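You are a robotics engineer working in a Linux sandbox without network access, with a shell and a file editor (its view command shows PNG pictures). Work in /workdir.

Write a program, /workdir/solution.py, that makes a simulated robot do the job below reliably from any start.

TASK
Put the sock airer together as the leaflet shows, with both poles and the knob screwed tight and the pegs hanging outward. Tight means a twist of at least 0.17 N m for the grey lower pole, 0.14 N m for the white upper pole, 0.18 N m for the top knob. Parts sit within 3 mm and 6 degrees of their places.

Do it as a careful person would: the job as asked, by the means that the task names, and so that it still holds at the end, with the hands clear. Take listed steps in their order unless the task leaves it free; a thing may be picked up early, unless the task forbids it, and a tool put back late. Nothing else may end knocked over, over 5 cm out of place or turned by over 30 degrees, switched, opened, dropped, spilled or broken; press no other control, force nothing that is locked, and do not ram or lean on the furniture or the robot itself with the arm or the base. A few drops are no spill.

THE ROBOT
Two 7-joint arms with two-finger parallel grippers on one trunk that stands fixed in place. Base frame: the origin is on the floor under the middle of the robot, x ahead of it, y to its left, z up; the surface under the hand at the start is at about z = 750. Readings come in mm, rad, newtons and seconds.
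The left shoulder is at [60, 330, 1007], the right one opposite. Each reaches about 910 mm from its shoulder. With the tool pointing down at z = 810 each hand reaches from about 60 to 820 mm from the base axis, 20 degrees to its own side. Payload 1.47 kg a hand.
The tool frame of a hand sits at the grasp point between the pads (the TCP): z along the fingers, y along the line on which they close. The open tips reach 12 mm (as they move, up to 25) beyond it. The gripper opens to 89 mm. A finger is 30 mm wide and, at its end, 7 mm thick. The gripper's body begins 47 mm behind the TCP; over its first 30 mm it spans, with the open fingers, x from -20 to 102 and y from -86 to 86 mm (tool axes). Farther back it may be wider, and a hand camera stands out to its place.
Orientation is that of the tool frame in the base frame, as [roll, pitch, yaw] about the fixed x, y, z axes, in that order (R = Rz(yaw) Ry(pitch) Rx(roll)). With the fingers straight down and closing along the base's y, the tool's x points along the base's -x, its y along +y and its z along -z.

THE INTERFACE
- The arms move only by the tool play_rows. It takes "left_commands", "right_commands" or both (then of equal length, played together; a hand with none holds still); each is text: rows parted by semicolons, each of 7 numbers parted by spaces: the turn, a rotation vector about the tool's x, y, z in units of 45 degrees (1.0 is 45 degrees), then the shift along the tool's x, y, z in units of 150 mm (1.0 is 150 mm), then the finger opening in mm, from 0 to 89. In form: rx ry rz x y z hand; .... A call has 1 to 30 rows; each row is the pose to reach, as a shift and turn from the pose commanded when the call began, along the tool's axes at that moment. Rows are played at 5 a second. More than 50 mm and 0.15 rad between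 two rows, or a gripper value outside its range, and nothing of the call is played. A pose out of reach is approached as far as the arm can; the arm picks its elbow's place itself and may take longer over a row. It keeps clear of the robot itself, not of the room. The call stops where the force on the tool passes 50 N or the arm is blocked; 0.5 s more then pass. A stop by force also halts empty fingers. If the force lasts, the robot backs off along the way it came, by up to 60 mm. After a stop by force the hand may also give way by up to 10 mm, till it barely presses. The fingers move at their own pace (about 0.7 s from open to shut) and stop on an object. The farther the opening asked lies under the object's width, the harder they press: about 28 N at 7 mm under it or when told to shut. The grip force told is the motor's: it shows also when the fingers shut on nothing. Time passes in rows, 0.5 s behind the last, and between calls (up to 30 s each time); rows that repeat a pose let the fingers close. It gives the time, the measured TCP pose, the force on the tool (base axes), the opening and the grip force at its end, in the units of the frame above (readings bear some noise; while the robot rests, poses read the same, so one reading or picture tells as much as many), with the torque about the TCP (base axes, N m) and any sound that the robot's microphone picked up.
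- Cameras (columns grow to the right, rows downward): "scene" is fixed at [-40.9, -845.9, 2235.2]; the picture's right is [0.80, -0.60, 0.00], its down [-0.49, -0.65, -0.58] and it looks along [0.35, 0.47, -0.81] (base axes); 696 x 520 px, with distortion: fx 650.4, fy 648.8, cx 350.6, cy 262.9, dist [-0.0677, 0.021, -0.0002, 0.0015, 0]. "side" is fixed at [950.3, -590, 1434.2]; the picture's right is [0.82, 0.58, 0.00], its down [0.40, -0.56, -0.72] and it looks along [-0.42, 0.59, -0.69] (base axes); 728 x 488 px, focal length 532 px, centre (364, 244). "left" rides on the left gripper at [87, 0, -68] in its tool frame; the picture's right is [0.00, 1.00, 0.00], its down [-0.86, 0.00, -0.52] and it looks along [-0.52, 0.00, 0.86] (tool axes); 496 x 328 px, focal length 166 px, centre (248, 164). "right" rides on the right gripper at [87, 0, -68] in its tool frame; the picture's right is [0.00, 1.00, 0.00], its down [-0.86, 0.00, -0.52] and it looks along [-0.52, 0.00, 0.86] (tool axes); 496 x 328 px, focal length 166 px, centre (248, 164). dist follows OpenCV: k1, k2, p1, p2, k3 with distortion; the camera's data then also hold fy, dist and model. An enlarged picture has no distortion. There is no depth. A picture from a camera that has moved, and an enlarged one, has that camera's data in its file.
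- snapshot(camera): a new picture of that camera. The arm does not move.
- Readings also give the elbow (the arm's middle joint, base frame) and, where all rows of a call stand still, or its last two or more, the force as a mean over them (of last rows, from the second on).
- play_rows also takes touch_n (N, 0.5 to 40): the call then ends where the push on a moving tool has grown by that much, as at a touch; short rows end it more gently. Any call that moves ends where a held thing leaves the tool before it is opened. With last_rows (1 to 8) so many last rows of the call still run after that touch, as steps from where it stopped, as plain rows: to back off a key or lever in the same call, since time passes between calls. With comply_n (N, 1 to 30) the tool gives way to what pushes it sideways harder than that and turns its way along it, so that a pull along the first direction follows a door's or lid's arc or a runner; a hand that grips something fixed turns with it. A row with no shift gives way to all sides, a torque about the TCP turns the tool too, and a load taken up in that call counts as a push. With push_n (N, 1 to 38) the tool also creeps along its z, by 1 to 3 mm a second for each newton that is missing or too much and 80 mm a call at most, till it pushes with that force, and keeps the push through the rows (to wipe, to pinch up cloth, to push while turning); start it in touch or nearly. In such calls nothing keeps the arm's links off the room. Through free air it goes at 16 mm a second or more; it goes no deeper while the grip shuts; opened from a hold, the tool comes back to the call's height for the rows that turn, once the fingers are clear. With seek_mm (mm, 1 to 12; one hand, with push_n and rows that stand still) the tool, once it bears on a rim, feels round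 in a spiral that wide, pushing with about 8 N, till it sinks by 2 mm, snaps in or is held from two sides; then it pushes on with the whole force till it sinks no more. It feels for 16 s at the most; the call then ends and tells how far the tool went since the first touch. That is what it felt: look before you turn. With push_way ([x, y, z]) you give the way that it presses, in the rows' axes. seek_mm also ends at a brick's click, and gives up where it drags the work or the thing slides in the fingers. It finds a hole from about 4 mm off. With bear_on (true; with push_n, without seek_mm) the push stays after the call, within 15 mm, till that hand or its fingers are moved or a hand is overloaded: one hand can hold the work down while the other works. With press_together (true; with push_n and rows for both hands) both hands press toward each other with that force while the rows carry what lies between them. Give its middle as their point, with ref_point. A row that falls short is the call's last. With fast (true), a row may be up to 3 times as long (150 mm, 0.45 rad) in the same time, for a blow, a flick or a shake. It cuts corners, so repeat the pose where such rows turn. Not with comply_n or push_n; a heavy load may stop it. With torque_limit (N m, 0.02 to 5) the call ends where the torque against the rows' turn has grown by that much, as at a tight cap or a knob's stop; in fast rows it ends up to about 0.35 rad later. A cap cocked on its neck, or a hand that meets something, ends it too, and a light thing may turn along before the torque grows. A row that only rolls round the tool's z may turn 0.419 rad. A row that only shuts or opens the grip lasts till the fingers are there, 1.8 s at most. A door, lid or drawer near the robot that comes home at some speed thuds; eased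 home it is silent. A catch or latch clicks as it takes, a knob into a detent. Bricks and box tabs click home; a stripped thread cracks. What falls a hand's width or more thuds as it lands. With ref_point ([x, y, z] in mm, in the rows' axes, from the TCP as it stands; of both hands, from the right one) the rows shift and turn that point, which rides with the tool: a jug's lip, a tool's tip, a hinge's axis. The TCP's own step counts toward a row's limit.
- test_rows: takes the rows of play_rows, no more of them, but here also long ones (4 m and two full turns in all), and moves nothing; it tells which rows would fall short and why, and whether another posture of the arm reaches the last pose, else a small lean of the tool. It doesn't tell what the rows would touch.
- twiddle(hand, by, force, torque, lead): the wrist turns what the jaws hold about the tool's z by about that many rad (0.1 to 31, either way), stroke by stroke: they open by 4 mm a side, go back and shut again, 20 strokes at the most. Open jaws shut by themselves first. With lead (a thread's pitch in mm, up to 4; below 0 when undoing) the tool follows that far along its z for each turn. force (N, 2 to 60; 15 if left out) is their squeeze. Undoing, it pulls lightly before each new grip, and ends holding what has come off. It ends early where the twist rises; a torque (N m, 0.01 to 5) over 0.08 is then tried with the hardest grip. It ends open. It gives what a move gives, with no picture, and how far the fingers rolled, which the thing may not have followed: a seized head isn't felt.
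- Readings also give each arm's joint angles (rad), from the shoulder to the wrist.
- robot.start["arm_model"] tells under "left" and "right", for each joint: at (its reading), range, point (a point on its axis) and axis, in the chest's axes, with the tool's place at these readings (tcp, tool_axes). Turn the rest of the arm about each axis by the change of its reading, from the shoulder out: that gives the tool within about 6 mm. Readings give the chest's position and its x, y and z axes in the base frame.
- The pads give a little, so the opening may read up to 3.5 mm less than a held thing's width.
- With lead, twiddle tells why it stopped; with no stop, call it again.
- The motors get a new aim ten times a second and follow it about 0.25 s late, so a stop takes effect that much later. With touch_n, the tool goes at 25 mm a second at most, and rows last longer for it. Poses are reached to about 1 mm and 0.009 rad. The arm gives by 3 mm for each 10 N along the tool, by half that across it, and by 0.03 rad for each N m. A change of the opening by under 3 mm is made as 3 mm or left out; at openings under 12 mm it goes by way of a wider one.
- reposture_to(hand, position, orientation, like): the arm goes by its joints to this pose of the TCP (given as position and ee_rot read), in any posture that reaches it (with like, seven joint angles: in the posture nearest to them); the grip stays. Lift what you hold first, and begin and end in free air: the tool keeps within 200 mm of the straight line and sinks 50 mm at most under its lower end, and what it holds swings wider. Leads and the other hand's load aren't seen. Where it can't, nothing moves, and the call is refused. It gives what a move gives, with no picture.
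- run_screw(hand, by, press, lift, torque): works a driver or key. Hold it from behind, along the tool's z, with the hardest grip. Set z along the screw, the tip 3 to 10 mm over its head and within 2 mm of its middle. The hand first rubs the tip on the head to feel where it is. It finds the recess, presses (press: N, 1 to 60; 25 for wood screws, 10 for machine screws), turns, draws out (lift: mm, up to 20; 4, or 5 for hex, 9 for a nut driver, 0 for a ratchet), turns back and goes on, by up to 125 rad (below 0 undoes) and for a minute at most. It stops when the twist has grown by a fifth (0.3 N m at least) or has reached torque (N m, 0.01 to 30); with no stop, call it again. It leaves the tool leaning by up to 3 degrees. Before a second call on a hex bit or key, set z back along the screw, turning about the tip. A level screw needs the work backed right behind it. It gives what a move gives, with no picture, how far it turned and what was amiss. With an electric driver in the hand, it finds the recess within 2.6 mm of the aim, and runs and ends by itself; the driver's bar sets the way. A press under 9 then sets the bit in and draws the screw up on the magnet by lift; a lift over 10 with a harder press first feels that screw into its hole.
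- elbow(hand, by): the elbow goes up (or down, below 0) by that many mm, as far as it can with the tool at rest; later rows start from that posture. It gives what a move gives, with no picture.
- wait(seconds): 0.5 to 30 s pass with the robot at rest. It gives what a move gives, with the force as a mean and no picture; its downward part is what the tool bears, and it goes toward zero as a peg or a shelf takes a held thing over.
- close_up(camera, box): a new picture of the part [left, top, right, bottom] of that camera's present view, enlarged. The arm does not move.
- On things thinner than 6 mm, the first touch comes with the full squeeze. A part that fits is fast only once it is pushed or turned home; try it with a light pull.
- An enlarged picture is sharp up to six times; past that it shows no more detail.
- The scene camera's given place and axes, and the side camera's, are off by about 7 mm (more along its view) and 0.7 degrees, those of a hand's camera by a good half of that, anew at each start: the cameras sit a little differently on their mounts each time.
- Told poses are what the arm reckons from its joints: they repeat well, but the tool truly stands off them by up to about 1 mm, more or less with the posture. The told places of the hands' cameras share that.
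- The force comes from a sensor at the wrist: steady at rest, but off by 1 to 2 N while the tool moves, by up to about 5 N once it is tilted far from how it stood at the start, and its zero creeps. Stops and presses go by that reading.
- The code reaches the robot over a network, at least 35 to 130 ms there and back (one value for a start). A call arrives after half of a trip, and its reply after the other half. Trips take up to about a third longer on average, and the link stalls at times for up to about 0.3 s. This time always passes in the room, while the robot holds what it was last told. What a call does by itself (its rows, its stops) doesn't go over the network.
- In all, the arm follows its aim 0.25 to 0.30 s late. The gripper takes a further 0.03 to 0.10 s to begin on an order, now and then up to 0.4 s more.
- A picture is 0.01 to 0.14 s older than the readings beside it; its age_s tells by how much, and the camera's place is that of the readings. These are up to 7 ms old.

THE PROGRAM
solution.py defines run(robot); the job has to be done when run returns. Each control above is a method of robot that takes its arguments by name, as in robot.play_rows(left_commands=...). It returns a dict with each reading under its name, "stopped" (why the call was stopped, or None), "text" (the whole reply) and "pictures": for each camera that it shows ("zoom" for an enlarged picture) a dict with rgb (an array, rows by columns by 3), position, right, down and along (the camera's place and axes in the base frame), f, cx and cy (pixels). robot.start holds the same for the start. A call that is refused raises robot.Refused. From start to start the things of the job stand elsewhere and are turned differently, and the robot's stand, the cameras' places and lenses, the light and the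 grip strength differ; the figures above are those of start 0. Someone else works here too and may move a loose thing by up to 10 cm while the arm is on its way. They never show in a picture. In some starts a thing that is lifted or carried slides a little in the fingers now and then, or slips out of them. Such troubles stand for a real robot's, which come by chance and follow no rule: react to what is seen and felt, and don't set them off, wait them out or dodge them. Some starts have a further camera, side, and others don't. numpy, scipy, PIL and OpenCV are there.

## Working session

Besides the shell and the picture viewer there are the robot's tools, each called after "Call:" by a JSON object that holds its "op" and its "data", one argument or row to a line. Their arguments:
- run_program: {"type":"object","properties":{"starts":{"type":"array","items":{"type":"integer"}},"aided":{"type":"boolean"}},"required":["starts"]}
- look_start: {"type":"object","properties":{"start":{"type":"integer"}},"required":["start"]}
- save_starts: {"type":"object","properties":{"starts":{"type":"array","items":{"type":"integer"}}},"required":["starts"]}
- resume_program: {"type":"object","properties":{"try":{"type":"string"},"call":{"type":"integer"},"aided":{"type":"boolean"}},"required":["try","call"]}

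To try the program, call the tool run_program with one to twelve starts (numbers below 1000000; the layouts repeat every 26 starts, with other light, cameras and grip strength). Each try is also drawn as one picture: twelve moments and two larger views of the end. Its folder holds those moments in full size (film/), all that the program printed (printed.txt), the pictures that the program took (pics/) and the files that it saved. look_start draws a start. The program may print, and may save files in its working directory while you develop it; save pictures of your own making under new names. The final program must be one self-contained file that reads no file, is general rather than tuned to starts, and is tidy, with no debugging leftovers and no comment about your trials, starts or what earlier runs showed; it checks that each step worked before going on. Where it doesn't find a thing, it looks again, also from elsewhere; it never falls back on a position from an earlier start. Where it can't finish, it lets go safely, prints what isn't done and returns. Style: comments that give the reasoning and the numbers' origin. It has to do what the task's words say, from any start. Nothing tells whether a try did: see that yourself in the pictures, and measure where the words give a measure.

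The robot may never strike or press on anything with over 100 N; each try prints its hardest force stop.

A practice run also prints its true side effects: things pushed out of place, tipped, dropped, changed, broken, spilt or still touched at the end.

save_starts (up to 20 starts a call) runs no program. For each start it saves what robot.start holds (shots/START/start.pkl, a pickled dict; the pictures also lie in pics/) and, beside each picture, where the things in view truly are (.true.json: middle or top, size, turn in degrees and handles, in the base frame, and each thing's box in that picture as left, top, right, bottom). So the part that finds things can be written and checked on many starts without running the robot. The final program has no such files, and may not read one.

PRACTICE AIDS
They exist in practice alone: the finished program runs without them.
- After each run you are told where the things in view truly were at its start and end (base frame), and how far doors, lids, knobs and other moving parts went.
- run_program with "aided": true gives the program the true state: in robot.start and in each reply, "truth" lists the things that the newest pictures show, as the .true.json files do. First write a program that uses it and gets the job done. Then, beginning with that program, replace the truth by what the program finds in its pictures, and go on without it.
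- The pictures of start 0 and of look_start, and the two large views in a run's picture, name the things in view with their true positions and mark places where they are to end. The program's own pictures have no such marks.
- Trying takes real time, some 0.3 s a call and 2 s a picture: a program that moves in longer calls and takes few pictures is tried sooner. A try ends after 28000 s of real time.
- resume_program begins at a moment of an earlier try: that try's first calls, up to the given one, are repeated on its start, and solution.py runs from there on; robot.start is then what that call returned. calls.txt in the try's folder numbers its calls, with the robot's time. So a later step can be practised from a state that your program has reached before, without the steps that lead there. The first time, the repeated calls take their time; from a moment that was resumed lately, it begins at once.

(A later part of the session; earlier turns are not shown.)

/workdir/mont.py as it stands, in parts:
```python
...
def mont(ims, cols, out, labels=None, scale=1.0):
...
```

Call:
{"op": "run_program", "data": {
  "starts": [0,1,2,3,4,5,6,7,8,9,10,11],
  "aided": true
}}

```text
start 0: the program ran to its end; ended at 113 s after 135 calls; force stops 0; side effects: none; picture: runs/006_start0/film.png
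truly, at the start (base frame, mm): airer foot middle [586.0, 25.0, 767.0], turned -131.0 degrees; drip dish middle [663.0, 355.0, 767.0], turned 90.0 degrees; slotted hub middle [525.0, 329.0, 772.0], turned 76.0 degrees; lock disc middle [408.0, 238.0, 765.0], turned 127.0 degrees; airer arm middle [450.0, -171.0, 781.0], turned -90.0 degrees; hanging peg middle [452.0, -368.0, 758.0], turned 163.0 degrees; airer arm middle [500.0, -171.0, 781.0], turned -90.0 degrees; hanging peg middle [480.0, -351.0, 764.0], turned 28.0 degrees; airer arm middle [550.0, -171.0, 781.0], turned -90.0 degrees; hanging peg middle [530.0, -270.0, 764.0], turned 93.0 degrees; airer arm middle [600.0, -171.0, 781.0], turned -90.0 degrees; hanging peg middle [598.0, -265.0, 764.0], turned 132.0 degrees; airer arm middle [650.0, -171.0, 781.0], turned -90.0 degrees; hanging peg middle [765.0, -290.0, 758.0], turned -93.0 degrees; airer arm middle [700.0, -171.0, 781.0], turned -90.0 degrees; hanging peg middle [749.0, -177.0, 763.0], turned -35.0 degrees
truly, at the end (base frame, mm): airer foot middle [586.0, 25.0, 767.0], turned -131.0 degrees; drip dish middle [663.0, 355.0, 767.0], turned 90.0 degrees; slotted hub middle [525.0, 329.0, 772.0], turned 76.0 degrees; lock disc middle [408.0, 238.0, 765.0], turned 127.0 degrees; airer arm middle [450.0, -171.0, 781.0], turned -90.0 degrees; hanging peg middle [452.0, -368.0, 758.0], turned 163.0 degrees; airer arm middle [500.0, -171.0, 781.0], turned -90.0 degrees; hanging peg middle [480.0, -351.0, 764.0], turned 28.0 degrees; airer arm middle [550.0, -171.0, 781.0], turned -90.0 degrees; hanging peg middle [530.0, -270.0, 764.0], turned 93.0 degrees; airer arm middle [600.0, -171.0, 781.0], turned -90.0 degrees; hanging peg middle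 [598.0, -265.0, 764.0], turned 132.0 degrees; airer arm middle [650.0, -171.0, 781.0], turned -90.0 degrees; hanging peg middle [765.0, -290.0, 758.0], turned -93.0 degrees; airer arm middle [700.0, -171.0, 781.0], turned -90.0 degrees; hanging peg middle [749.0, -177.0, 763.0], turned -35.0 degrees

start 1: the program ran to its end; ended at 113 s after 135 calls; force stops 0; side effects: none; picture: runs/006_start1/film.png
truly, at the start (base frame, mm): airer foot middle [677.0, 2.0, 767.0], turned -16.0 degrees; drip dish middle [693.0, 289.0, 767.0], turned 161.0 degrees; slotted hub middle [470.0, 336.0, 772.0], turned -7.0 degrees; lock disc middle [479.0, 185.0, 766.0], turned 14.0 degrees; airer arm middle [455.0, -177.0, 781.0], turned -95.0 degrees; hanging peg middle [481.0, -379.0, 761.0], turned 146.0 degrees; airer arm middle [505.0, -181.0, 781.0], turned -95.0 degrees; hanging peg middle [552.0, -399.0, 756.0], turned 106.0 degrees; airer arm middle [555.0, -185.0, 781.0], turned -95.0 degrees; hanging peg middle [407.0, -250.0, 762.0], turned -98.0 degrees; airer arm middle [605.0, -189.0, 781.0], turned -95.0 degrees; hanging peg middle [608.0, -385.0, 761.0], turned 59.0 degrees; airer arm middle [655.0, -194.0, 781.0], turned -95.0 degrees; hanging peg middle [740.0, -262.0, 762.0], turned -46.0 degrees; airer arm middle [701.0, -197.0, 781.0], turned -102.0 degrees; hanging peg middle [774.0, -181.0, 758.0], turned 179.0 degrees
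truly, at the end (base frame, mm): airer foot middle [677.0, 2.0, 767.0], turned -16.0 degrees; drip dish middle [693.0, 289.0, 767.0], turned 161.0 degrees; slotted hub middle [470.0, 336.0, 772.0], turned -7.0 degrees; lock disc middle [479.0, 185.0, 766.0], turned 14.0 degrees; airer arm middle [455.0, -177.0, 781.0], turned -95.0 degrees; hanging peg middle [481.0, -379.0, 761.0], turned 146.0 degrees; airer arm middle [505.0, -181.0, 781.0], turned -95.0 degrees; hanging peg middle [552.0, -399.0, 756.0], turned 106.0 degrees; airer arm middle [555.0, -185.0, 781.0], turned -95.0 degrees; hanging peg middle [407.0, -250.0, 762.0], turned -98.0 degrees; airer arm middle [605.0, -189.0, 781.0], turned -95.0 degrees; hanging peg middle [608.0, -385.0, 761.0], turned 59.0 degrees; airer arm middle [655.0, -194.0, 781.0], turned -95.0 degrees; hanging peg middle [740.0, -262.0, 762.0], turned -46.0 degrees; airer arm middle [701.0, -197.0, 781.0], turned -102.0 degrees; hanging peg middle [774.0, -181.0, 758.0], turned 179.0 degrees

start 2: the program crashed; ended at 27 s after 34 calls; force stops 0; side effects: none; picture: runs/006_start2/film.png
truly, at the start (base frame, mm): airer foot middle [676.0, -104.0, 767.0], turned 168.0 degrees; drip dish middle [751.0, 222.0, 767.0], turned 172.0 degrees; slotted hub middle [545.0, 260.0, 772.0], turned 5.0 degrees; lock disc middle [472.0, 137.0, 766.0], turned 42.0 degrees; airer arm middle [491.0, -324.0, 781.0], turned -89.0 degrees; hanging peg middle [524.0, -448.0, 792.0], turned -100.0 degrees; airer arm middle [541.0, -323.0, 781.0], turned -89.0 degrees; hanging peg middle [589.0, -507.0, 763.0], turned -64.0 degrees; airer arm middle [591.0, -322.0, 781.0], turned -89.0 degrees; hanging peg middle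 [484.0, -542.0, 756.0], turned 72.0 degrees; airer arm middle [641.0, -321.0, 781.0], turned -89.0 degrees; hanging peg middle [461.0, -418.0, 764.0], turned 95.0 degrees; airer arm middle [691.0, -319.0, 781.0], turned -89.0 degrees; hanging peg middle [839.0, -362.0, 758.0], turned -59.0 degrees; airer arm middle [741.0, -318.0, 781.0], turned -89.0 degrees; hanging peg middle [829.0, -284.0, 758.0], turned 136.0 degrees
truly, at the end (base frame, mm): airer foot middle [676.0, -104.0, 767.0], turned 168.0 degrees; drip dish middle [751.0, 222.0, 767.0], turned 172.0 degrees; slotted hub middle [545.0, 260.0, 772.0], turned 5.0 degrees; lock disc middle [472.0, 137.0, 766.0], turned 42.0 degrees; airer arm middle [491.0, -324.0, 781.0], turned -89.0 degrees; hanging peg middle [524.0, -448.0, 792.0], turned -100.0 degrees; airer arm middle [541.0, -323.0, 781.0], turned -89.0 degrees; hanging peg middle [589.0, -507.0, 763.0], turned -64.0 degrees; airer arm middle [591.0, -322.0, 781.0], turned -89.0 degrees; hanging peg middle [484.0, -542.0, 756.0], turned 72.0 degrees; airer arm middle [641.0, -321.0, 781.0], turned -89.0 degrees; hanging peg middle [461.0, -418.0, 764.0], turned 95.0 degrees; airer arm middle [691.0, -319.0, 781.0], turned -89.0 degrees; hanging peg middle [839.0, -362.0, 758.0], turned -59.0 degrees; airer arm middle [741.0, -318.0, 781.0], turned -89.0 degrees; hanging peg middle [829.0, -284.0, 758.0], turned 136.0 degrees
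Traceback (most recent call last):
  File "solution.py", line 117, in run
    repo(H,*lookpose(foot,dist,yaw,tilt)); robot.wait(seconds=0.5)
    ~~~~^^^^^^^^^^^^^^^^^^^^^^^^^^^^^^^^^
  File "solution.py", line 74, in repo
    try: r=H.robot.reposture_to(hand=H.side,position=list(p),orientation=list(Rot.from_matrix(R).as_euler('xyz')),like=list(q))
                                                                                                                       ~~~~^^^
TypeError: 'NoneType' object is not iterable

start 3: the program ran to its end; ended at 118 s after 135 calls; force stops 0; side effects: none; picture: runs/006_start3/film.png
truly, at the start (base frame, mm): airer foot middle [647.0, -78.0, 767.0], turned 115.0 degrees; drip dish middle [663.0, 255.0, 767.0], turned 90.0 degrees; slotted hub middle [498.0, 336.0, 771.0], turned -163.0 degrees; lock disc middle [458.0, 226.0, 766.0], turned 178.0 degrees; airer arm middle [442.0, -272.0, 781.0], turned -90.0 degrees; hanging peg middle [435.0, -434.0, 764.0], turned 41.0 degrees; airer arm middle [492.0, -272.0, 781.0], turned -90.0 degrees; hanging peg middle [512.0, -454.0, 763.0], turned -61.0 degrees; airer arm middle [542.0, -273.0, 781.0], turned -90.0 degrees; hanging peg middle [417.0, -378.0, 761.0], turned 3.0 degrees; airer arm middle [592.0, -273.0, 781.0], turned -90.0 degrees; hanging peg middle [665.0, -490.0, 756.0], turned 59.0 degrees; airer arm middle [642.0, -273.0, 781.0], turned -90.0 degrees; hanging peg middle [768.0, -394.0, 758.0], turned -142.0 degrees; airer arm middle [692.0, -273.0, 781.0], turned -90.0 degrees; hanging peg middle [732.0, -254.0, 762.0], turned 176.0 degrees
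truly, at the end (base frame, mm): airer foot middle [647.0, -78.0, 767.0], turned 115.0 degrees; drip dish middle [663.0, 255.0, 767.0], turned 90.0 degrees; slotted hub middle [498.0, 336.0, 771.0], turned -163.0 degrees; lock disc middle [458.0, 226.0, 766.0], turned 178.0 degrees; airer arm middle [442.0, -272.0, 781.0], turned -90.0 degrees; hanging peg middle [435.0, -434.0, 764.0], turned 41.0 degrees; airer arm middle [492.0, -272.0, 781.0], turned -90.0 degrees; hanging peg middle [512.0, -454.0, 763.0], turned -61.0 degrees; airer arm middle [542.0, -273.0, 781.0], turned -90.0 degrees; hanging peg middle [417.0, -378.0, 761.0], turned 3.0 degrees; airer arm middle [592.0, -273.0, 781.0], turned -90.0 degrees; hanging peg middle [665.0, -490.0, 756.0], turned 59.0 degrees; airer arm middle [642.0, -273.0, 781.0], turned -90.0 degrees; hanging peg middle [768.0, -394.0, 758.0], turned -142.0 degrees; airer arm middle [692.0, -273.0, 781.0], turned -90.0 degrees; hanging peg middle [732.0, -254.0, 762.0], turned 176.0 degrees

start 4: the program ran to its end; ended at 110 s after 135 calls; force stops 0; side effects: none; picture: runs/006_start4/film.png
truly, at the start (base frame, mm): airer foot middle [615.0, -81.0, 767.0], turned 30.0 degrees; drip dish middle [654.0, 276.0, 767.0], turned 89.0 degrees; slotted hub middle [470.0, 298.0, 772.0], turned 28.0 degrees; lock disc middle [537.0, 192.0, 766.0], turned 87.0 degrees; airer arm middle [450.0, -271.0, 781.0], turned -90.0 degrees; hanging peg middle [618.0, -373.0, 764.0], turned 114.0 degrees; airer arm middle [500.0, -271.0, 781.0], turned -90.0 degrees; hanging peg middle [451.0, -483.0, 758.0], turned 3.0 degrees; airer arm middle [550.0, -271.0, 781.0], turned -90.0 degrees; hanging peg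 middle [700.0, -454.0, 764.0], turned -160.0 degrees; airer arm middle [600.0, -271.0, 781.0], turned -90.0 degrees; hanging peg middle [523.0, -355.0, 764.0], turned -85.0 degrees; airer arm middle [650.0, -271.0, 781.0], turned -90.0 degrees; hanging peg middle [776.0, -321.0, 756.0], turned 34.0 degrees; airer arm middle [700.0, -271.0, 781.0], turned -90.0 degrees; hanging peg middle [728.0, -403.0, 763.0], turned 23.0 degrees
truly, at the end (base frame, mm): airer foot middle [615.0, -81.0, 767.0], turned 30.0 degrees; drip dish middle [654.0, 276.0, 767.0], turned 89.0 degrees; slotted hub middle [470.0, 298.0, 772.0], turned 28.0 degrees; lock disc middle [537.0, 192.0, 766.0], turned 87.0 degrees; airer arm middle [450.0, -271.0, 781.0], turned -90.0 degrees; hanging peg middle [618.0, -373.0, 764.0], turned 114.0 degrees; airer arm middle [500.0, -271.0, 781.0], turned -90.0 degrees; hanging peg middle [451.0, -483.0, 758.0], turned 3.0 degrees; airer arm middle [550.0, -271.0, 781.0], turned -90.0 degrees; airer arm middle [600.0, -271.0, 781.0], turned -90.0 degrees; hanging peg middle [523.0, -355.0, 764.0], turned -85.0 degrees; airer arm middle [650.0, -271.0, 781.0], turned -90.0 degrees; hanging peg middle [776.0, -321.0, 756.0], turned 34.0 degrees; airer arm middle [700.0, -271.0, 781.0], turned -90.0 degrees; hanging peg middle [728.0, -403.0, 763.0], turned 23.0 degrees; grey lower pole middle [841.0, 209.0, 791.0], turned -110.0 degrees

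start 5: the program ran to its end; ended at 106 s after 135 calls; force stops 0; side effects: none; picture: runs/006_start5/film.png
truly, at the start (base frame, mm): airer foot middle [655.0, -63.0, 767.0], turned 163.0 degrees; drip dish middle [748.0, 272.0, 766.0], turned -107.0 degrees; slotted hub middle [460.0, 285.0, 772.0], turned -28.0 degrees; lock disc middle [433.0, 103.0, 766.0], turned -144.0 degrees; airer arm middle [444.0, -257.0, 781.0], turned -87.0 degrees; hanging peg middle [559.0, -434.0, 764.0], turned -158.0 degrees; airer arm middle [494.0, -255.0, 781.0], turned -87.0 degrees; hanging peg middle [410.0, -367.0, 762.0], turned 176.0 degrees; airer arm middle [544.0, -253.0, 781.0], turned -87.0 degrees; hanging peg middle [550.0, -334.0, 764.0], turned -50.0 degrees; airer arm middle [594.0, -250.0, 781.0], turned -87.0 degrees; hanging peg middle [603.0, -403.0, 764.0], turned -112.0 degrees; airer arm middle [644.0, -248.0, 781.0], turned -87.0 degrees; hanging peg middle [790.0, -308.0, 758.0], turned -151.0 degrees; airer arm middle [694.0, -245.0, 781.0], turned -87.0 degrees; hanging peg middle [722.0, -335.0, 764.0], turned -125.0 degrees
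truly, at the end (base frame, mm): airer foot middle [655.0, -63.0, 767.0], turned 163.0 degrees; drip dish middle [748.0, 272.0, 766.0], turned -107.0 degrees; slotted hub middle [460.0, 285.0, 772.0], turned -28.0 degrees; lock disc middle [433.0, 103.0, 766.0], turned -144.0 degrees; airer arm middle [444.0, -257.0, 781.0], turned -87.0 degrees; hanging peg middle [559.0, -434.0, 764.0], turned -158.0 degrees; airer arm middle [494.0, -255.0, 781.0], turned -87.0 degrees; hanging peg middle [410.0, -367.0, 762.0], turned 176.0 degrees; airer arm middle [544.0, -253.0, 781.0], turned -87.0 degrees; hanging peg middle [550.0, -334.0, 764.0], turned -50.0 degrees; airer arm middle [594.0, -250.0, 781.0], turned -87.0 degrees; hanging peg middle [603.0, -403.0, 764.0], turned -112.0 degrees; airer arm middle [644.0, -248.0, 781.0], turned -87.0 degrees; hanging peg middle [790.0, -308.0, 758.0], turned -151.0 degrees; airer arm middle [694.0, -245.0, 781.0], turned -87.0 degrees; hanging peg middle [722.0, -335.0, 764.0], turned -125.0 degrees

start 6: the program crashed; ended at 26 s after 34 calls; force stops 0; side effects: none; picture: runs/006_start6/film.png
truly, at the start (base frame, mm): airer foot middle [709.0, -50.0, 767.0], turned 13.0 degrees; drip dish middle [713.0, 255.0, 767.0], turned 90.0 degrees; slotted hub middle [538.0, 264.0, 772.0], turned 82.0 degrees; lock disc middle [515.0, 160.0, 766.0], turned 90.0 degrees; airer arm middle [498.0, -264.0, 781.0], turned -95.0 degrees; hanging peg middle [434.0, -379.0, 758.0], turned 45.0 degrees; airer arm middle [550.0, -271.0, 781.0], turned -90.0 degrees; hanging peg middle [497.0, -354.0, 764.0], turned 18.0 degrees; airer arm middle [600.0, -271.0, 781.0], turned -90.0 degrees; hanging peg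 middle [593.0, -449.0, 763.0], turned -57.0 degrees; airer arm middle [650.0, -271.0, 781.0], turned -90.0 degrees; hanging peg middle [674.0, -471.0, 758.0], turned -10.0 degrees; airer arm middle [700.0, -267.0, 781.0], turned -90.0 degrees; hanging peg middle [801.0, -364.0, 760.0], turned -11.0 degrees; airer arm middle [750.0, -271.0, 781.0], turned -90.0 degrees; hanging peg middle [723.0, -357.0, 764.0], turned 162.0 degrees
truly, at the end (base frame, mm): airer foot middle [709.0, -50.0, 767.0], turned 13.0 degrees; drip dish middle [713.0, 255.0, 767.0], turned 90.0 degrees; slotted hub middle [538.0, 264.0, 772.0], turned 82.0 degrees; lock disc middle [515.0, 160.0, 766.0], turned 90.0 degrees; airer arm middle [498.0, -264.0, 781.0], turned -95.0 degrees; hanging peg middle [434.0, -379.0, 758.0], turned 45.0 degrees; airer arm middle [550.0, -271.0, 781.0], turned -90.0 degrees; hanging peg middle [497.0, -354.0, 764.0], turned 18.0 degrees; airer arm middle [600.0, -271.0, 781.0], turned -90.0 degrees; hanging peg middle [593.0, -449.0, 763.0], turned -57.0 degrees; airer arm middle [650.0, -271.0, 781.0], turned -90.0 degrees; hanging peg middle [674.0, -471.0, 758.0], turned -10.0 degrees; airer arm middle [700.0, -267.0, 781.0], turned -90.0 degrees; hanging peg middle [801.0, -364.0, 760.0], turned -11.0 degrees; airer arm middle [750.0, -271.0, 781.0], turned -90.0 degrees; hanging peg middle [723.0, -357.0, 764.0], turned 162.0 degrees
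Traceback (most recent call last):
  File "solution.py", line 117, in run
    repo(H,*lookpose(foot,dist,yaw,tilt)); robot.wait(seconds=0.5)
    ~~~~^^^^^^^^^^^^^^^^^^^^^^^^^^^^^^^^^
  File "solution.py", line 74, in repo
    try: r=H.robot.reposture_to(hand=H.side,position=list(p),orientation=list(Rot.from_matrix(R).as_euler('xyz')),like=list(q))
                                                                                                                       ~~~~^^^
TypeError: 'NoneType' object is not iterable

start 7: the program crashed; ended at 78 s after 107 calls; force stops 0; side effects: none; picture: runs/006_start7/film.png
truly, at the start (base frame, mm): airer foot middle [724.0, 111.0, 767.0], turned 106.0 degrees; drip dish middle [758.0, 411.0, 767.0], turned -130.0 degrees; slotted hub middle [577.0, 484.0, 772.0], turned 95.0 degrees; lock disc middle [527.0, 250.0, 766.0], turned 67.0 degrees; airer arm middle [500.0, -121.0, 781.0], turned -90.0 degrees; hanging peg middle [482.0, -203.0, 764.0], turned -174.0 degrees; airer arm middle [550.0, -121.0, 781.0], turned -90.0 degrees; hanging peg middle [471.0, -330.0, 758.0], turned -8.0 degrees; airer arm middle [600.0, -121.0, 781.0], turned -90.0 degrees; hanging peg middle [537.0, -337.0, 758.0], turned 106.0 degrees; airer arm middle [650.0, -121.0, 781.0], turned -90.0 degrees; hanging peg middle [746.0, -296.0, 765.0], turned 157.0 degrees; airer arm middle [700.0, -121.0, 781.0], turned -90.0 degrees; hanging peg middle [789.0, -251.0, 764.0], turned -57.0 degrees; airer arm middle [750.0, -121.0, 781.0], turned -90.0 degrees; hanging peg middle [847.0, -243.0, 758.0], turned 150.0 degrees
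truly, at the end (base frame, mm): airer foot middle [724.0, 111.0, 767.0], turned 106.0 degrees; drip dish middle [758.0, 411.0, 767.0], turned -130.0 degrees; slotted hub middle [577.0, 484.0, 772.0], turned 95.0 degrees; lock disc middle [527.0, 250.0, 766.0], turned 67.0 degrees; airer arm middle [500.0, -121.0, 781.0], turned -90.0 degrees; hanging peg middle [482.0, -203.0, 764.0], turned -174.0 degrees; airer arm middle [550.0, -121.0, 781.0], turned -90.0 degrees; hanging peg middle [471.0, -330.0, 758.0], turned -8.0 degrees; airer arm middle [600.0, -121.0, 781.0], turned -90.0 degrees; hanging peg middle [537.0, -337.0, 758.0], turned 106.0 degrees; airer arm middle [650.0, -121.0, 781.0], turned -90.0 degrees; hanging peg middle [746.0, -296.0, 765.0], turned 157.0 degrees; airer arm middle [700.0, -121.0, 781.0], turned -90.0 degrees; hanging peg middle [789.0, -251.0, 764.0], turned -57.0 degrees; airer arm middle [750.0, -121.0, 781.0], turned -90.0 degrees; hanging peg middle [847.0, -243.0, 758.0], turned 150.0 degrees
Traceback (most recent call last):
  File "solution.py", line 117, in run
    repo(H,*lookpose(foot,dist,yaw,tilt)); robot.wait(seconds=0.5)
    ~~~~^^^^^^^^^^^^^^^^^^^^^^^^^^^^^^^^^
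  File "solution.py", line 74, in repo
    try: r=H.robot.reposture_to(hand=H.side,position=list(p),orientation=list(Rot.from_matrix(R).as_euler('xyz')),like=list(q))
                                                                                                                       ~~~~^^^
TypeError: 'NoneType' object is not iterable

start 8: the program crashed; ended at 85 s after 111 calls; force stops 0; side effects: none; picture: runs/006_start8/film.png
truly, at the start (base frame, mm): airer foot middle [652.0, 82.0, 767.0], turned -57.0 degrees; drip dish middle [646.0, 393.0, 767.0], turned 90.0 degrees; slotted hub middle [446.0, 461.0, 772.0], turned 110.0 degrees; lock disc middle [419.0, 263.0, 766.0], turned 65.0 degrees; airer arm middle [453.0, -127.0, 781.0], turned -92.0 degrees; hanging peg middle [438.0, -343.0, 758.0], turned 101.0 degrees; airer arm middle [503.0, -128.0, 781.0], turned -92.0 degrees; hanging peg middle [564.0, -238.0, 791.0], turned 31.0 degrees; airer arm middle [553.0, -130.0, 781.0], turned -92.0 degrees; hanging peg middle [408.0, -252.0, 763.0], turned -95.0 degrees; airer arm middle [603.0, -131.0, 781.0], turned -92.0 degrees; hanging peg middle [660.0, -343.0, 758.0], turned 135.0 degrees; airer arm middle [653.0, -132.0, 781.0], turned -92.0 degrees; hanging peg middle [754.0, -152.0, 762.0], turned -35.0 degrees; airer arm middle [703.0, -134.0, 781.0], turned -92.0 degrees; hanging peg middle [784.0, -232.0, 758.0], turned -5.0 degrees
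truly, at the end (base frame, mm): airer foot middle [652.0, 82.0, 767.0], turned -57.0 degrees; drip dish middle [646.0, 393.0, 767.0], turned 90.0 degrees; slotted hub middle [446.0, 461.0, 772.0], turned 110.0 degrees; lock disc middle [419.0, 263.0, 766.0], turned 65.0 degrees; airer arm middle [453.0, -127.0, 781.0], turned -92.0 degrees; hanging peg middle [438.0, -343.0, 758.0], turned 101.0 degrees; airer arm middle [503.0, -128.0, 781.0], turned -92.0 degrees; hanging peg middle [564.0, -238.0, 791.0], turned 31.0 degrees; airer arm middle [553.0, -130.0, 781.0], turned -92.0 degrees; hanging peg middle [408.0, -252.0, 763.0], turned -95.0 degrees; airer arm middle [603.0, -131.0, 781.0], turned -92.0 degrees; hanging peg middle [660.0, -343.0, 758.0], turned 135.0 degrees; airer arm middle [653.0, -132.0, 781.0], turned -92.0 degrees; hanging peg middle [754.0, -152.0, 762.0], turned -35.0 degrees; airer arm middle [703.0, -134.0, 781.0], turned -92.0 degrees; hanging peg middle [784.0, -232.0, 758.0], turned -5.0 degrees
Traceback (most recent call last):
  File "solution.py", line 117, in run
    repo(H,*lookpose(foot,dist,yaw,tilt)); robot.wait(seconds=0.5)
    ~~~~^^^^^^^^^^^^^^^^^^^^^^^^^^^^^^^^^
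  File "solution.py", line 74, in repo
    try: r=H.robot.reposture_to(hand=H.side,position=list(p),orientation=list(Rot.from_matrix(R).as_euler('xyz')),like=list(q))
                                                                                                                       ~~~~^^^
TypeError: 'NoneType' object is not iterable

start 9: the program crashed; ended at 26 s after 34 calls; force stops 0; side effects: none; picture: runs/006_start9/film.png
truly, at the start (base frame, mm): airer foot middle [652.0, -147.0, 767.0], turned -95.0 degrees; drip dish middle [654.0, 180.0, 767.0], turned 87.0 degrees; slotted hub middle [425.0, 215.0, 772.0], turned -26.0 degrees; lock disc middle [408.0, 45.0, 766.0], turned 0.0 degrees; airer arm middle [450.0, -321.0, 781.0], turned -90.0 degrees; hanging peg middle [695.0, -490.0, 764.0], turned -90.0 degrees; airer arm middle [500.0, -321.0, 781.0], turned -90.0 degrees; hanging peg middle [607.0, -486.0, 764.0], turned 180.0 degrees; airer arm middle [550.0, -321.0, 781.0], turned -90.0 degrees; hanging peg middle [453.0, -495.0, 764.0], turned 73.0 degrees; airer arm middle [600.0, -321.0, 781.0], turned -90.0 degrees; hanging peg middle [645.0, -502.0, 764.0], turned -157.0 degrees; airer arm middle [650.0, -321.0, 781.0], turned -90.0 degrees; hanging peg middle [750.0, -375.0, 760.0], turned -13.0 degrees; airer arm middle [700.0, -321.0, 781.0], turned -90.0 degrees; hanging peg middle [772.0, -408.0, 756.0], turned -37.0 degrees
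truly, at the end (base frame, mm): airer foot middle [652.0, -147.0, 767.0], turned -95.0 degrees; drip dish middle [654.0, 180.0, 767.0], turned 87.0 degrees; slotted hub middle [425.0, 215.0, 772.0], turned -26.0 degrees; lock disc middle [408.0, 45.0, 766.0], turned 0.0 degrees; airer arm middle [450.0, -321.0, 781.0], turned -90.0 degrees; hanging peg middle [695.0, -490.0, 764.0], turned -90.0 degrees; airer arm middle [500.0, -321.0, 781.0], turned -90.0 degrees; hanging peg middle [607.0, -486.0, 764.0], turned 180.0 degrees; airer arm middle [550.0, -321.0, 781.0], turned -90.0 degrees; hanging peg middle [453.0, -495.0, 764.0], turned 73.0 degrees; airer arm middle [600.0, -321.0, 781.0], turned -90.0 degrees; hanging peg middle [645.0, -502.0, 764.0], turned -157.0 degrees; airer arm middle [650.0, -321.0, 781.0], turned -90.0 degrees; hanging peg middle [750.0, -375.0, 760.0], turned -13.0 degrees; airer arm middle [700.0, -321.0, 781.0], turned -90.0 degrees; hanging peg middle [772.0, -408.0, 756.0], turned -37.0 degrees
Traceback (most recent call last):
  File "solution.py", line 117, in run
    repo(H,*lookpose(foot,dist,yaw,tilt)); robot.wait(seconds=0.5)
    ~~~~^^^^^^^^^^^^^^^^^^^^^^^^^^^^^^^^^
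  File "solution.py", line 74, in repo
    try: r=H.robot.reposture_to(hand=H.side,position=list(p),orientation=list(Rot.from_matrix(R).as_euler('xyz')),like=list(q))
                                                                                                                       ~~~~^^^
TypeError: 'NoneType' object is not iterable

start 10: the program ran to its end; ended at 104 s after 135 calls; force stops 0; side effects: none; picture: runs/006_start10/film.png
truly, at the start (base frame, mm): airer foot middle [556.0, 1.0, 767.0], turned 98.0 degrees; drip dish middle [593.0, 320.0, 767.0], turned 92.0 degrees; slotted hub middle [470.0, 321.0, 772.0], turned 92.0 degrees; lock disc middle [385.0, 150.0, 766.0], turned 165.0 degrees; airer arm middle [402.0, -228.0, 781.0], turned -90.0 degrees; hanging peg middle [604.0, -406.0, 763.0], turned -63.0 degrees; airer arm middle [452.0, -228.0, 781.0], turned -90.0 degrees; hanging peg middle [417.0, -407.0, 762.0], turned 18.0 degrees; airer arm middle [502.0, -228.0, 781.0], turned -90.0 degrees; hanging peg middle [508.0, -395.0, 764.0], turned 74.0 degrees; airer arm middle [552.0, -228.0, 781.0], turned -90.0 degrees; hanging peg middle [408.0, -319.0, 764.0], turned 136.0 degrees; airer arm middle [602.0, -228.0, 781.0], turned -90.0 degrees; hanging peg middle [705.0, -303.0, 762.0], turned -36.0 degrees; airer arm middle [652.0, -228.0, 781.0], turned -90.0 degrees; hanging peg middle [753.0, -302.0, 758.0], turned 129.0 degrees
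truly, at the end (base frame, mm): airer foot middle [556.0, 1.0, 767.0], turned 98.0 degrees; drip dish middle [593.0, 320.0, 767.0], turned 92.0 degrees; slotted hub middle [470.0, 321.0, 772.0], turned 92.0 degrees; lock disc middle [385.0, 150.0, 766.0], turned 165.0 degrees; airer arm middle [402.0, -228.0, 781.0], turned -90.0 degrees; hanging peg middle [604.0, -406.0, 763.0], turned -63.0 degrees; airer arm middle [452.0, -228.0, 781.0], turned -90.0 degrees; hanging peg middle [417.0, -407.0, 762.0], turned 18.0 degrees; airer arm middle [502.0, -228.0, 781.0], turned -90.0 degrees; hanging peg middle [508.0, -395.0, 764.0], turned 74.0 degrees; airer arm middle [552.0, -228.0, 781.0], turned -90.0 degrees; hanging peg middle [408.0, -319.0, 764.0], turned 136.0 degrees; airer arm middle [602.0, -228.0, 781.0], turned -90.0 degrees; hanging peg middle [705.0, -303.0, 762.0], turned -36.0 degrees; airer arm middle [652.0, -228.0, 781.0], turned -90.0 degrees; hanging peg middle [753.0, -302.0, 758.0], turned 129.0 degrees

start 11: the program ran to its end; ended at 103 s after 135 calls; force stops 0; side effects: none; picture: runs/006_start11/film.png
truly, at the start (base frame, mm): airer foot middle [638.0, -13.0, 767.0], turned -40.0 degrees; drip dish middle [700.0, 343.0, 767.0], turned -177.0 degrees; slotted hub middle [439.0, 257.0, 772.0], turned 5.0 degrees; lock disc middle [470.0, 149.0, 766.0], turned -170.0 degrees; airer arm middle [450.0, -221.0, 781.0], turned -90.0 degrees; hanging peg middle [432.0, -413.0, 763.0], turned -126.0 degrees; airer arm middle [500.0, -221.0, 781.0], turned -90.0 degrees; hanging peg middle [549.0, -434.0, 758.0], turned 126.0 degrees; airer arm middle [550.0, -221.0, 781.0], turned -90.0 degrees; hanging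 peg middle [429.0, -364.0, 764.0], turned -79.0 degrees; airer arm middle [600.0, -221.0, 781.0], turned -90.0 degrees; hanging peg middle [581.0, -377.0, 764.0], turned 50.0 degrees; airer arm middle [650.0, -221.0, 781.0], turned -90.0 degrees; hanging peg middle [750.0, -315.0, 758.0], turned -155.0 degrees; airer arm middle [700.0, -221.0, 781.0], turned -90.0 degrees; hanging peg middle [778.0, -276.0, 758.0], turned -54.0 degrees
truly, at the end (base frame, mm): airer foot middle [638.0, -13.0, 767.0], turned -40.0 degrees; drip dish middle [700.0, 343.0, 767.0], turned -177.0 degrees; slotted hub middle [439.0, 257.0, 772.0], turned 5.0 degrees; lock disc middle [470.0, 149.0, 766.0], turned -170.0 degrees; airer arm middle [450.0, -221.0, 781.0], turned -90.0 degrees; hanging peg middle [432.0, -413.0, 763.0], turned -126.0 degrees; airer arm middle [500.0, -221.0, 781.0], turned -90.0 degrees; hanging peg middle [549.0, -434.0, 758.0], turned 126.0 degrees; airer arm middle [550.0, -221.0, 781.0], turned -90.0 degrees; hanging peg middle [429.0, -364.0, 764.0], turned -79.0 degrees; airer arm middle [600.0, -221.0, 781.0], turned -90.0 degrees; hanging peg middle [581.0, -377.0, 764.0], turned 50.0 degrees; airer arm middle [650.0, -221.0, 781.0], turned -90.0 degrees; hanging peg middle [750.0, -315.0, 758.0], turned -155.0 degrees; airer arm middle [700.0, -221.0, 781.0], turned -90.0 degrees; hanging peg middle [778.0, -276.0, 758.0], turned -54.0 degrees
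```

```bash
cd /workdir; grep -h wall runs/006*/log.txt | cut -c12-16 | tr '\n' ' '; grep -h refused runs/006*/log.txt | cut -c1-200| head -5
cat > /tmp/o.py <<'EOF'
import json,glob,numpy as np,cv2,mont
from PIL import Image
ims=[]
for i in range(12):
    d=f'runs/006_start{i}/pics/'
    f=sorted(glob.glob(d+'*_left.png'))[1]
    im=np.array(Image.open(f).convert('RGB'))
    ims.append(im[0:230,60:440])
mont.mont(ims,4,'pics/a.png',labels=range(12))
EOF
PYTHONPATH=. python3 /tmp/o.py
```

```text
5519. 5661. 5567. 5700. 5567. 5692. 5524. 5655. 5475. 5481. 5635. 5564. 5697. 5570. 5702. 5477. 5477. 5520. 5521. refused it found no way there; nothing moved [-0.15 -0.52  0.    2.2  -0.    1.46 -0.15]Traceback (most recent call last):
  File "/tmp/o.py", line 1, in <module>
    import json,glob,numpy as np,cv2,mont
ModuleNotFoundError: No module named 'cv2'
```

View /workdir/pics/a.png

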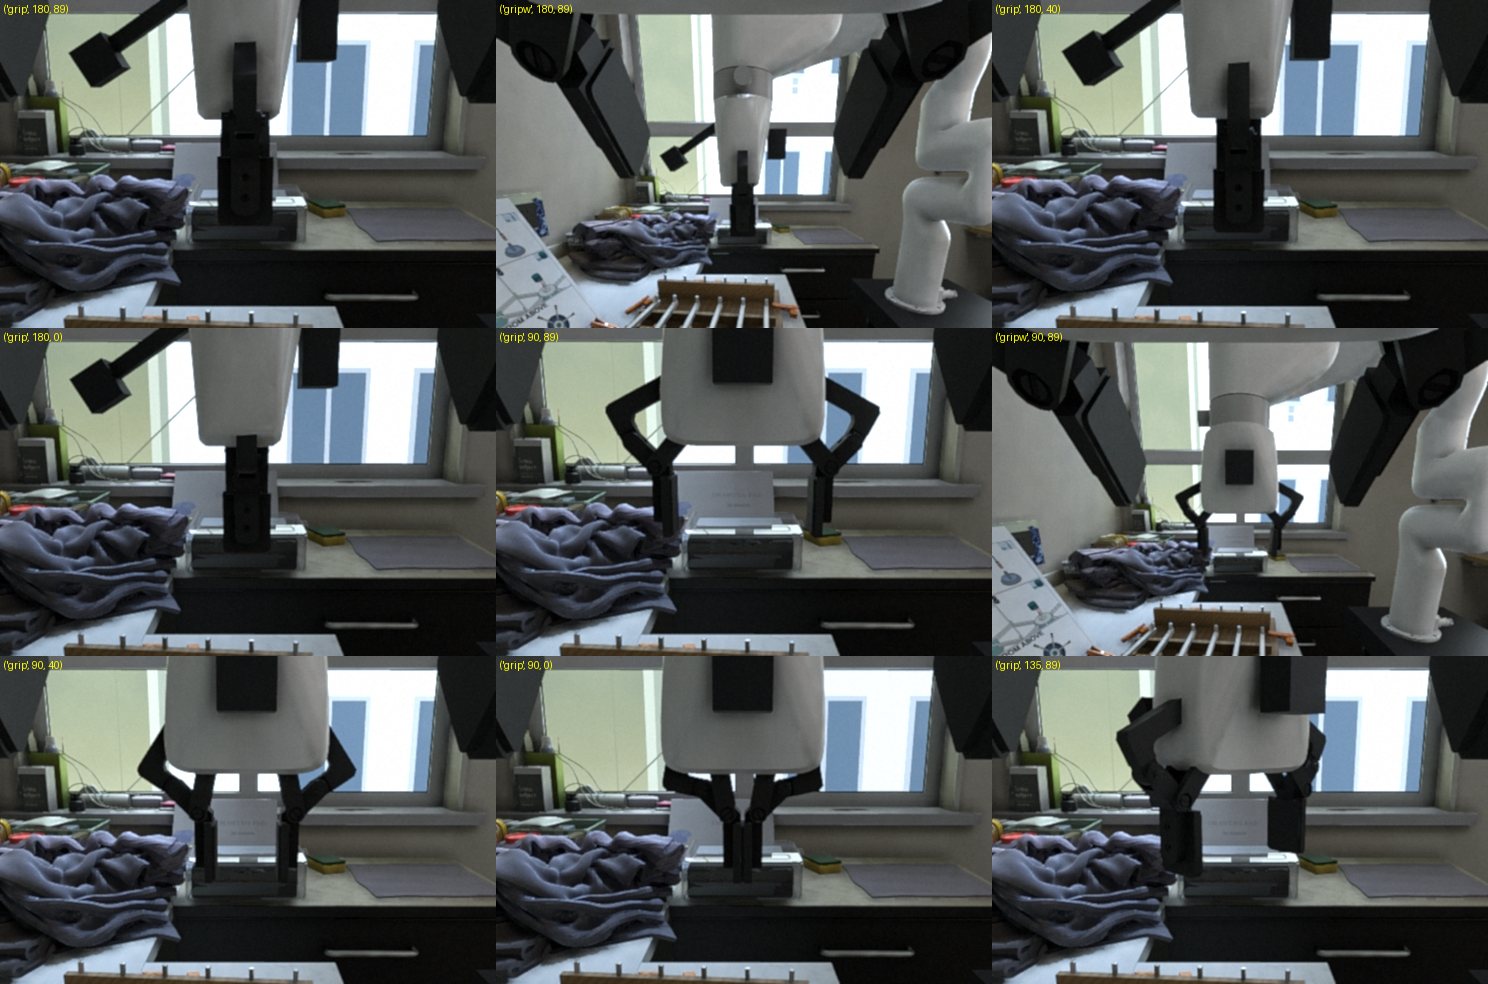

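```bash
cd /workdir; rm pics/a.png; sed -i '1i import sys; sys.path.insert(0,"/workdir")' /tmp/o.py; python3 /tmp/o.py
```

```text
(no output)
```

View /workdir/pics/a.png

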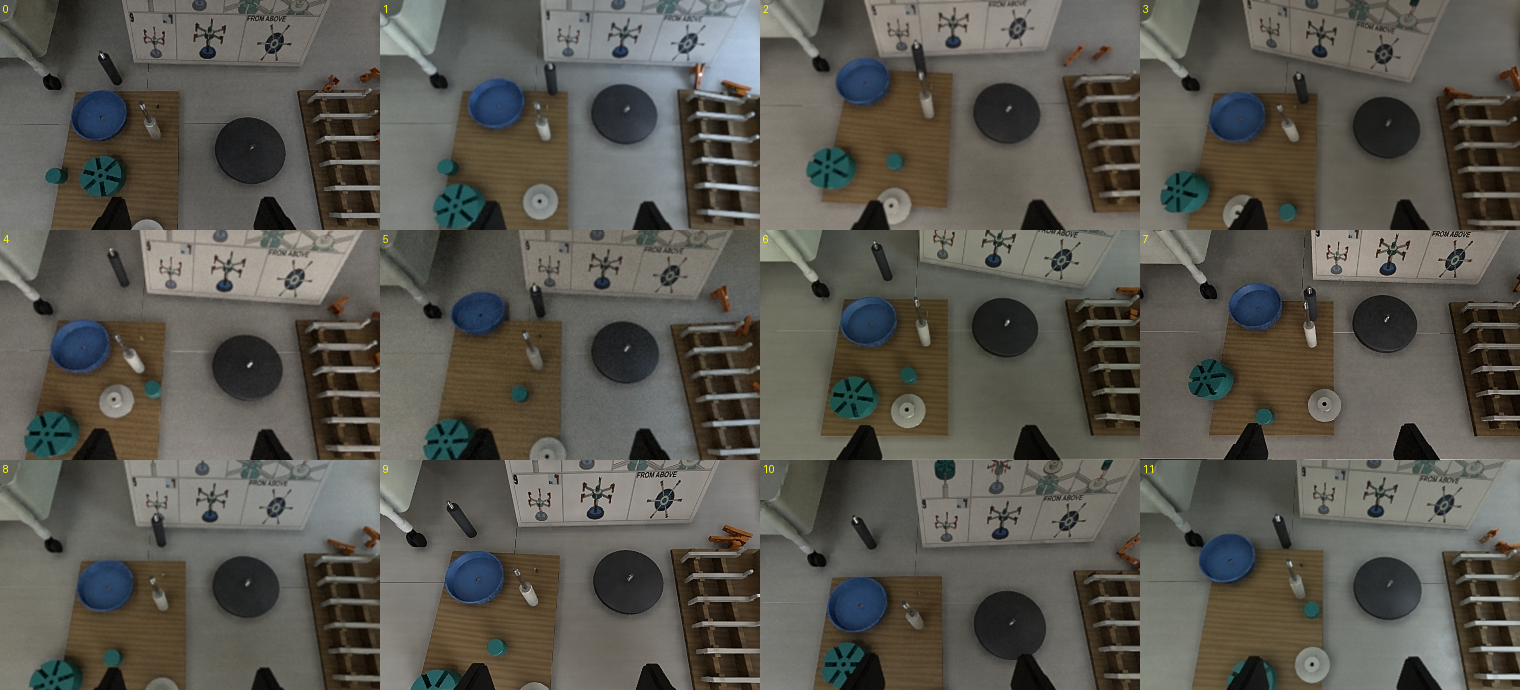

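```bash
cd /workdir; python3 -c "
import pickle,mont
ims=[];lab=[]
for s in (1,3):
    D=pickle.load(open(f'runs/006_start{s}/data.pkl','rb'))['data']
    for t in ([('finger',89,0),('finger',30,0),('finger',0,0),('foot',1),('stud',2)] if s==1 else [('stud',2)]):
        d=[d for d in D if d['tag']==t][0]; ims.append(d['pic']['rgb']); lab.append(t); print(t,d['w'],d['pic']['f'],d['pic']['cx'],d['pic']['cy'])
mont.mont([(255*(i/255)**.7).astype('uint8') for i in ims],3,'pics/a.png',labels=lab)
for s in (0,1,3,4,5,10,11):
    T=pickle.load(open(f'runs/006_start{s}/data.pkl','rb'))['truth']
    print([t for t in T.values() if 'pole' in t['name'] or 'knob' in t['name']])
"
```

```text
('finger', 89, 0) 88.8 823.8 634.9 -138.6
('finger', 30, 0) 29.6 681.0 248.0 -45.1
('finger', 0, 0) 0.0 823.8 248.0 -54.2
('foot', 1) 88.8 659.0 250.0 168.0
('stud', 2) 88.8 1008.8 251.0 170.1
('stud', 2) 88.7 1008.8 251.0 164.0
[]
[]
[]
[{'name': 'grey lower pole', 'centre': [841.0, 209.0, 791.0], 'size': [25.0, 25.0, 83.0], 'yaw': -110.0, 'tilt': 0, 'foot_top_z': [750.0, 833.0]}]
[]
[]
[]
```

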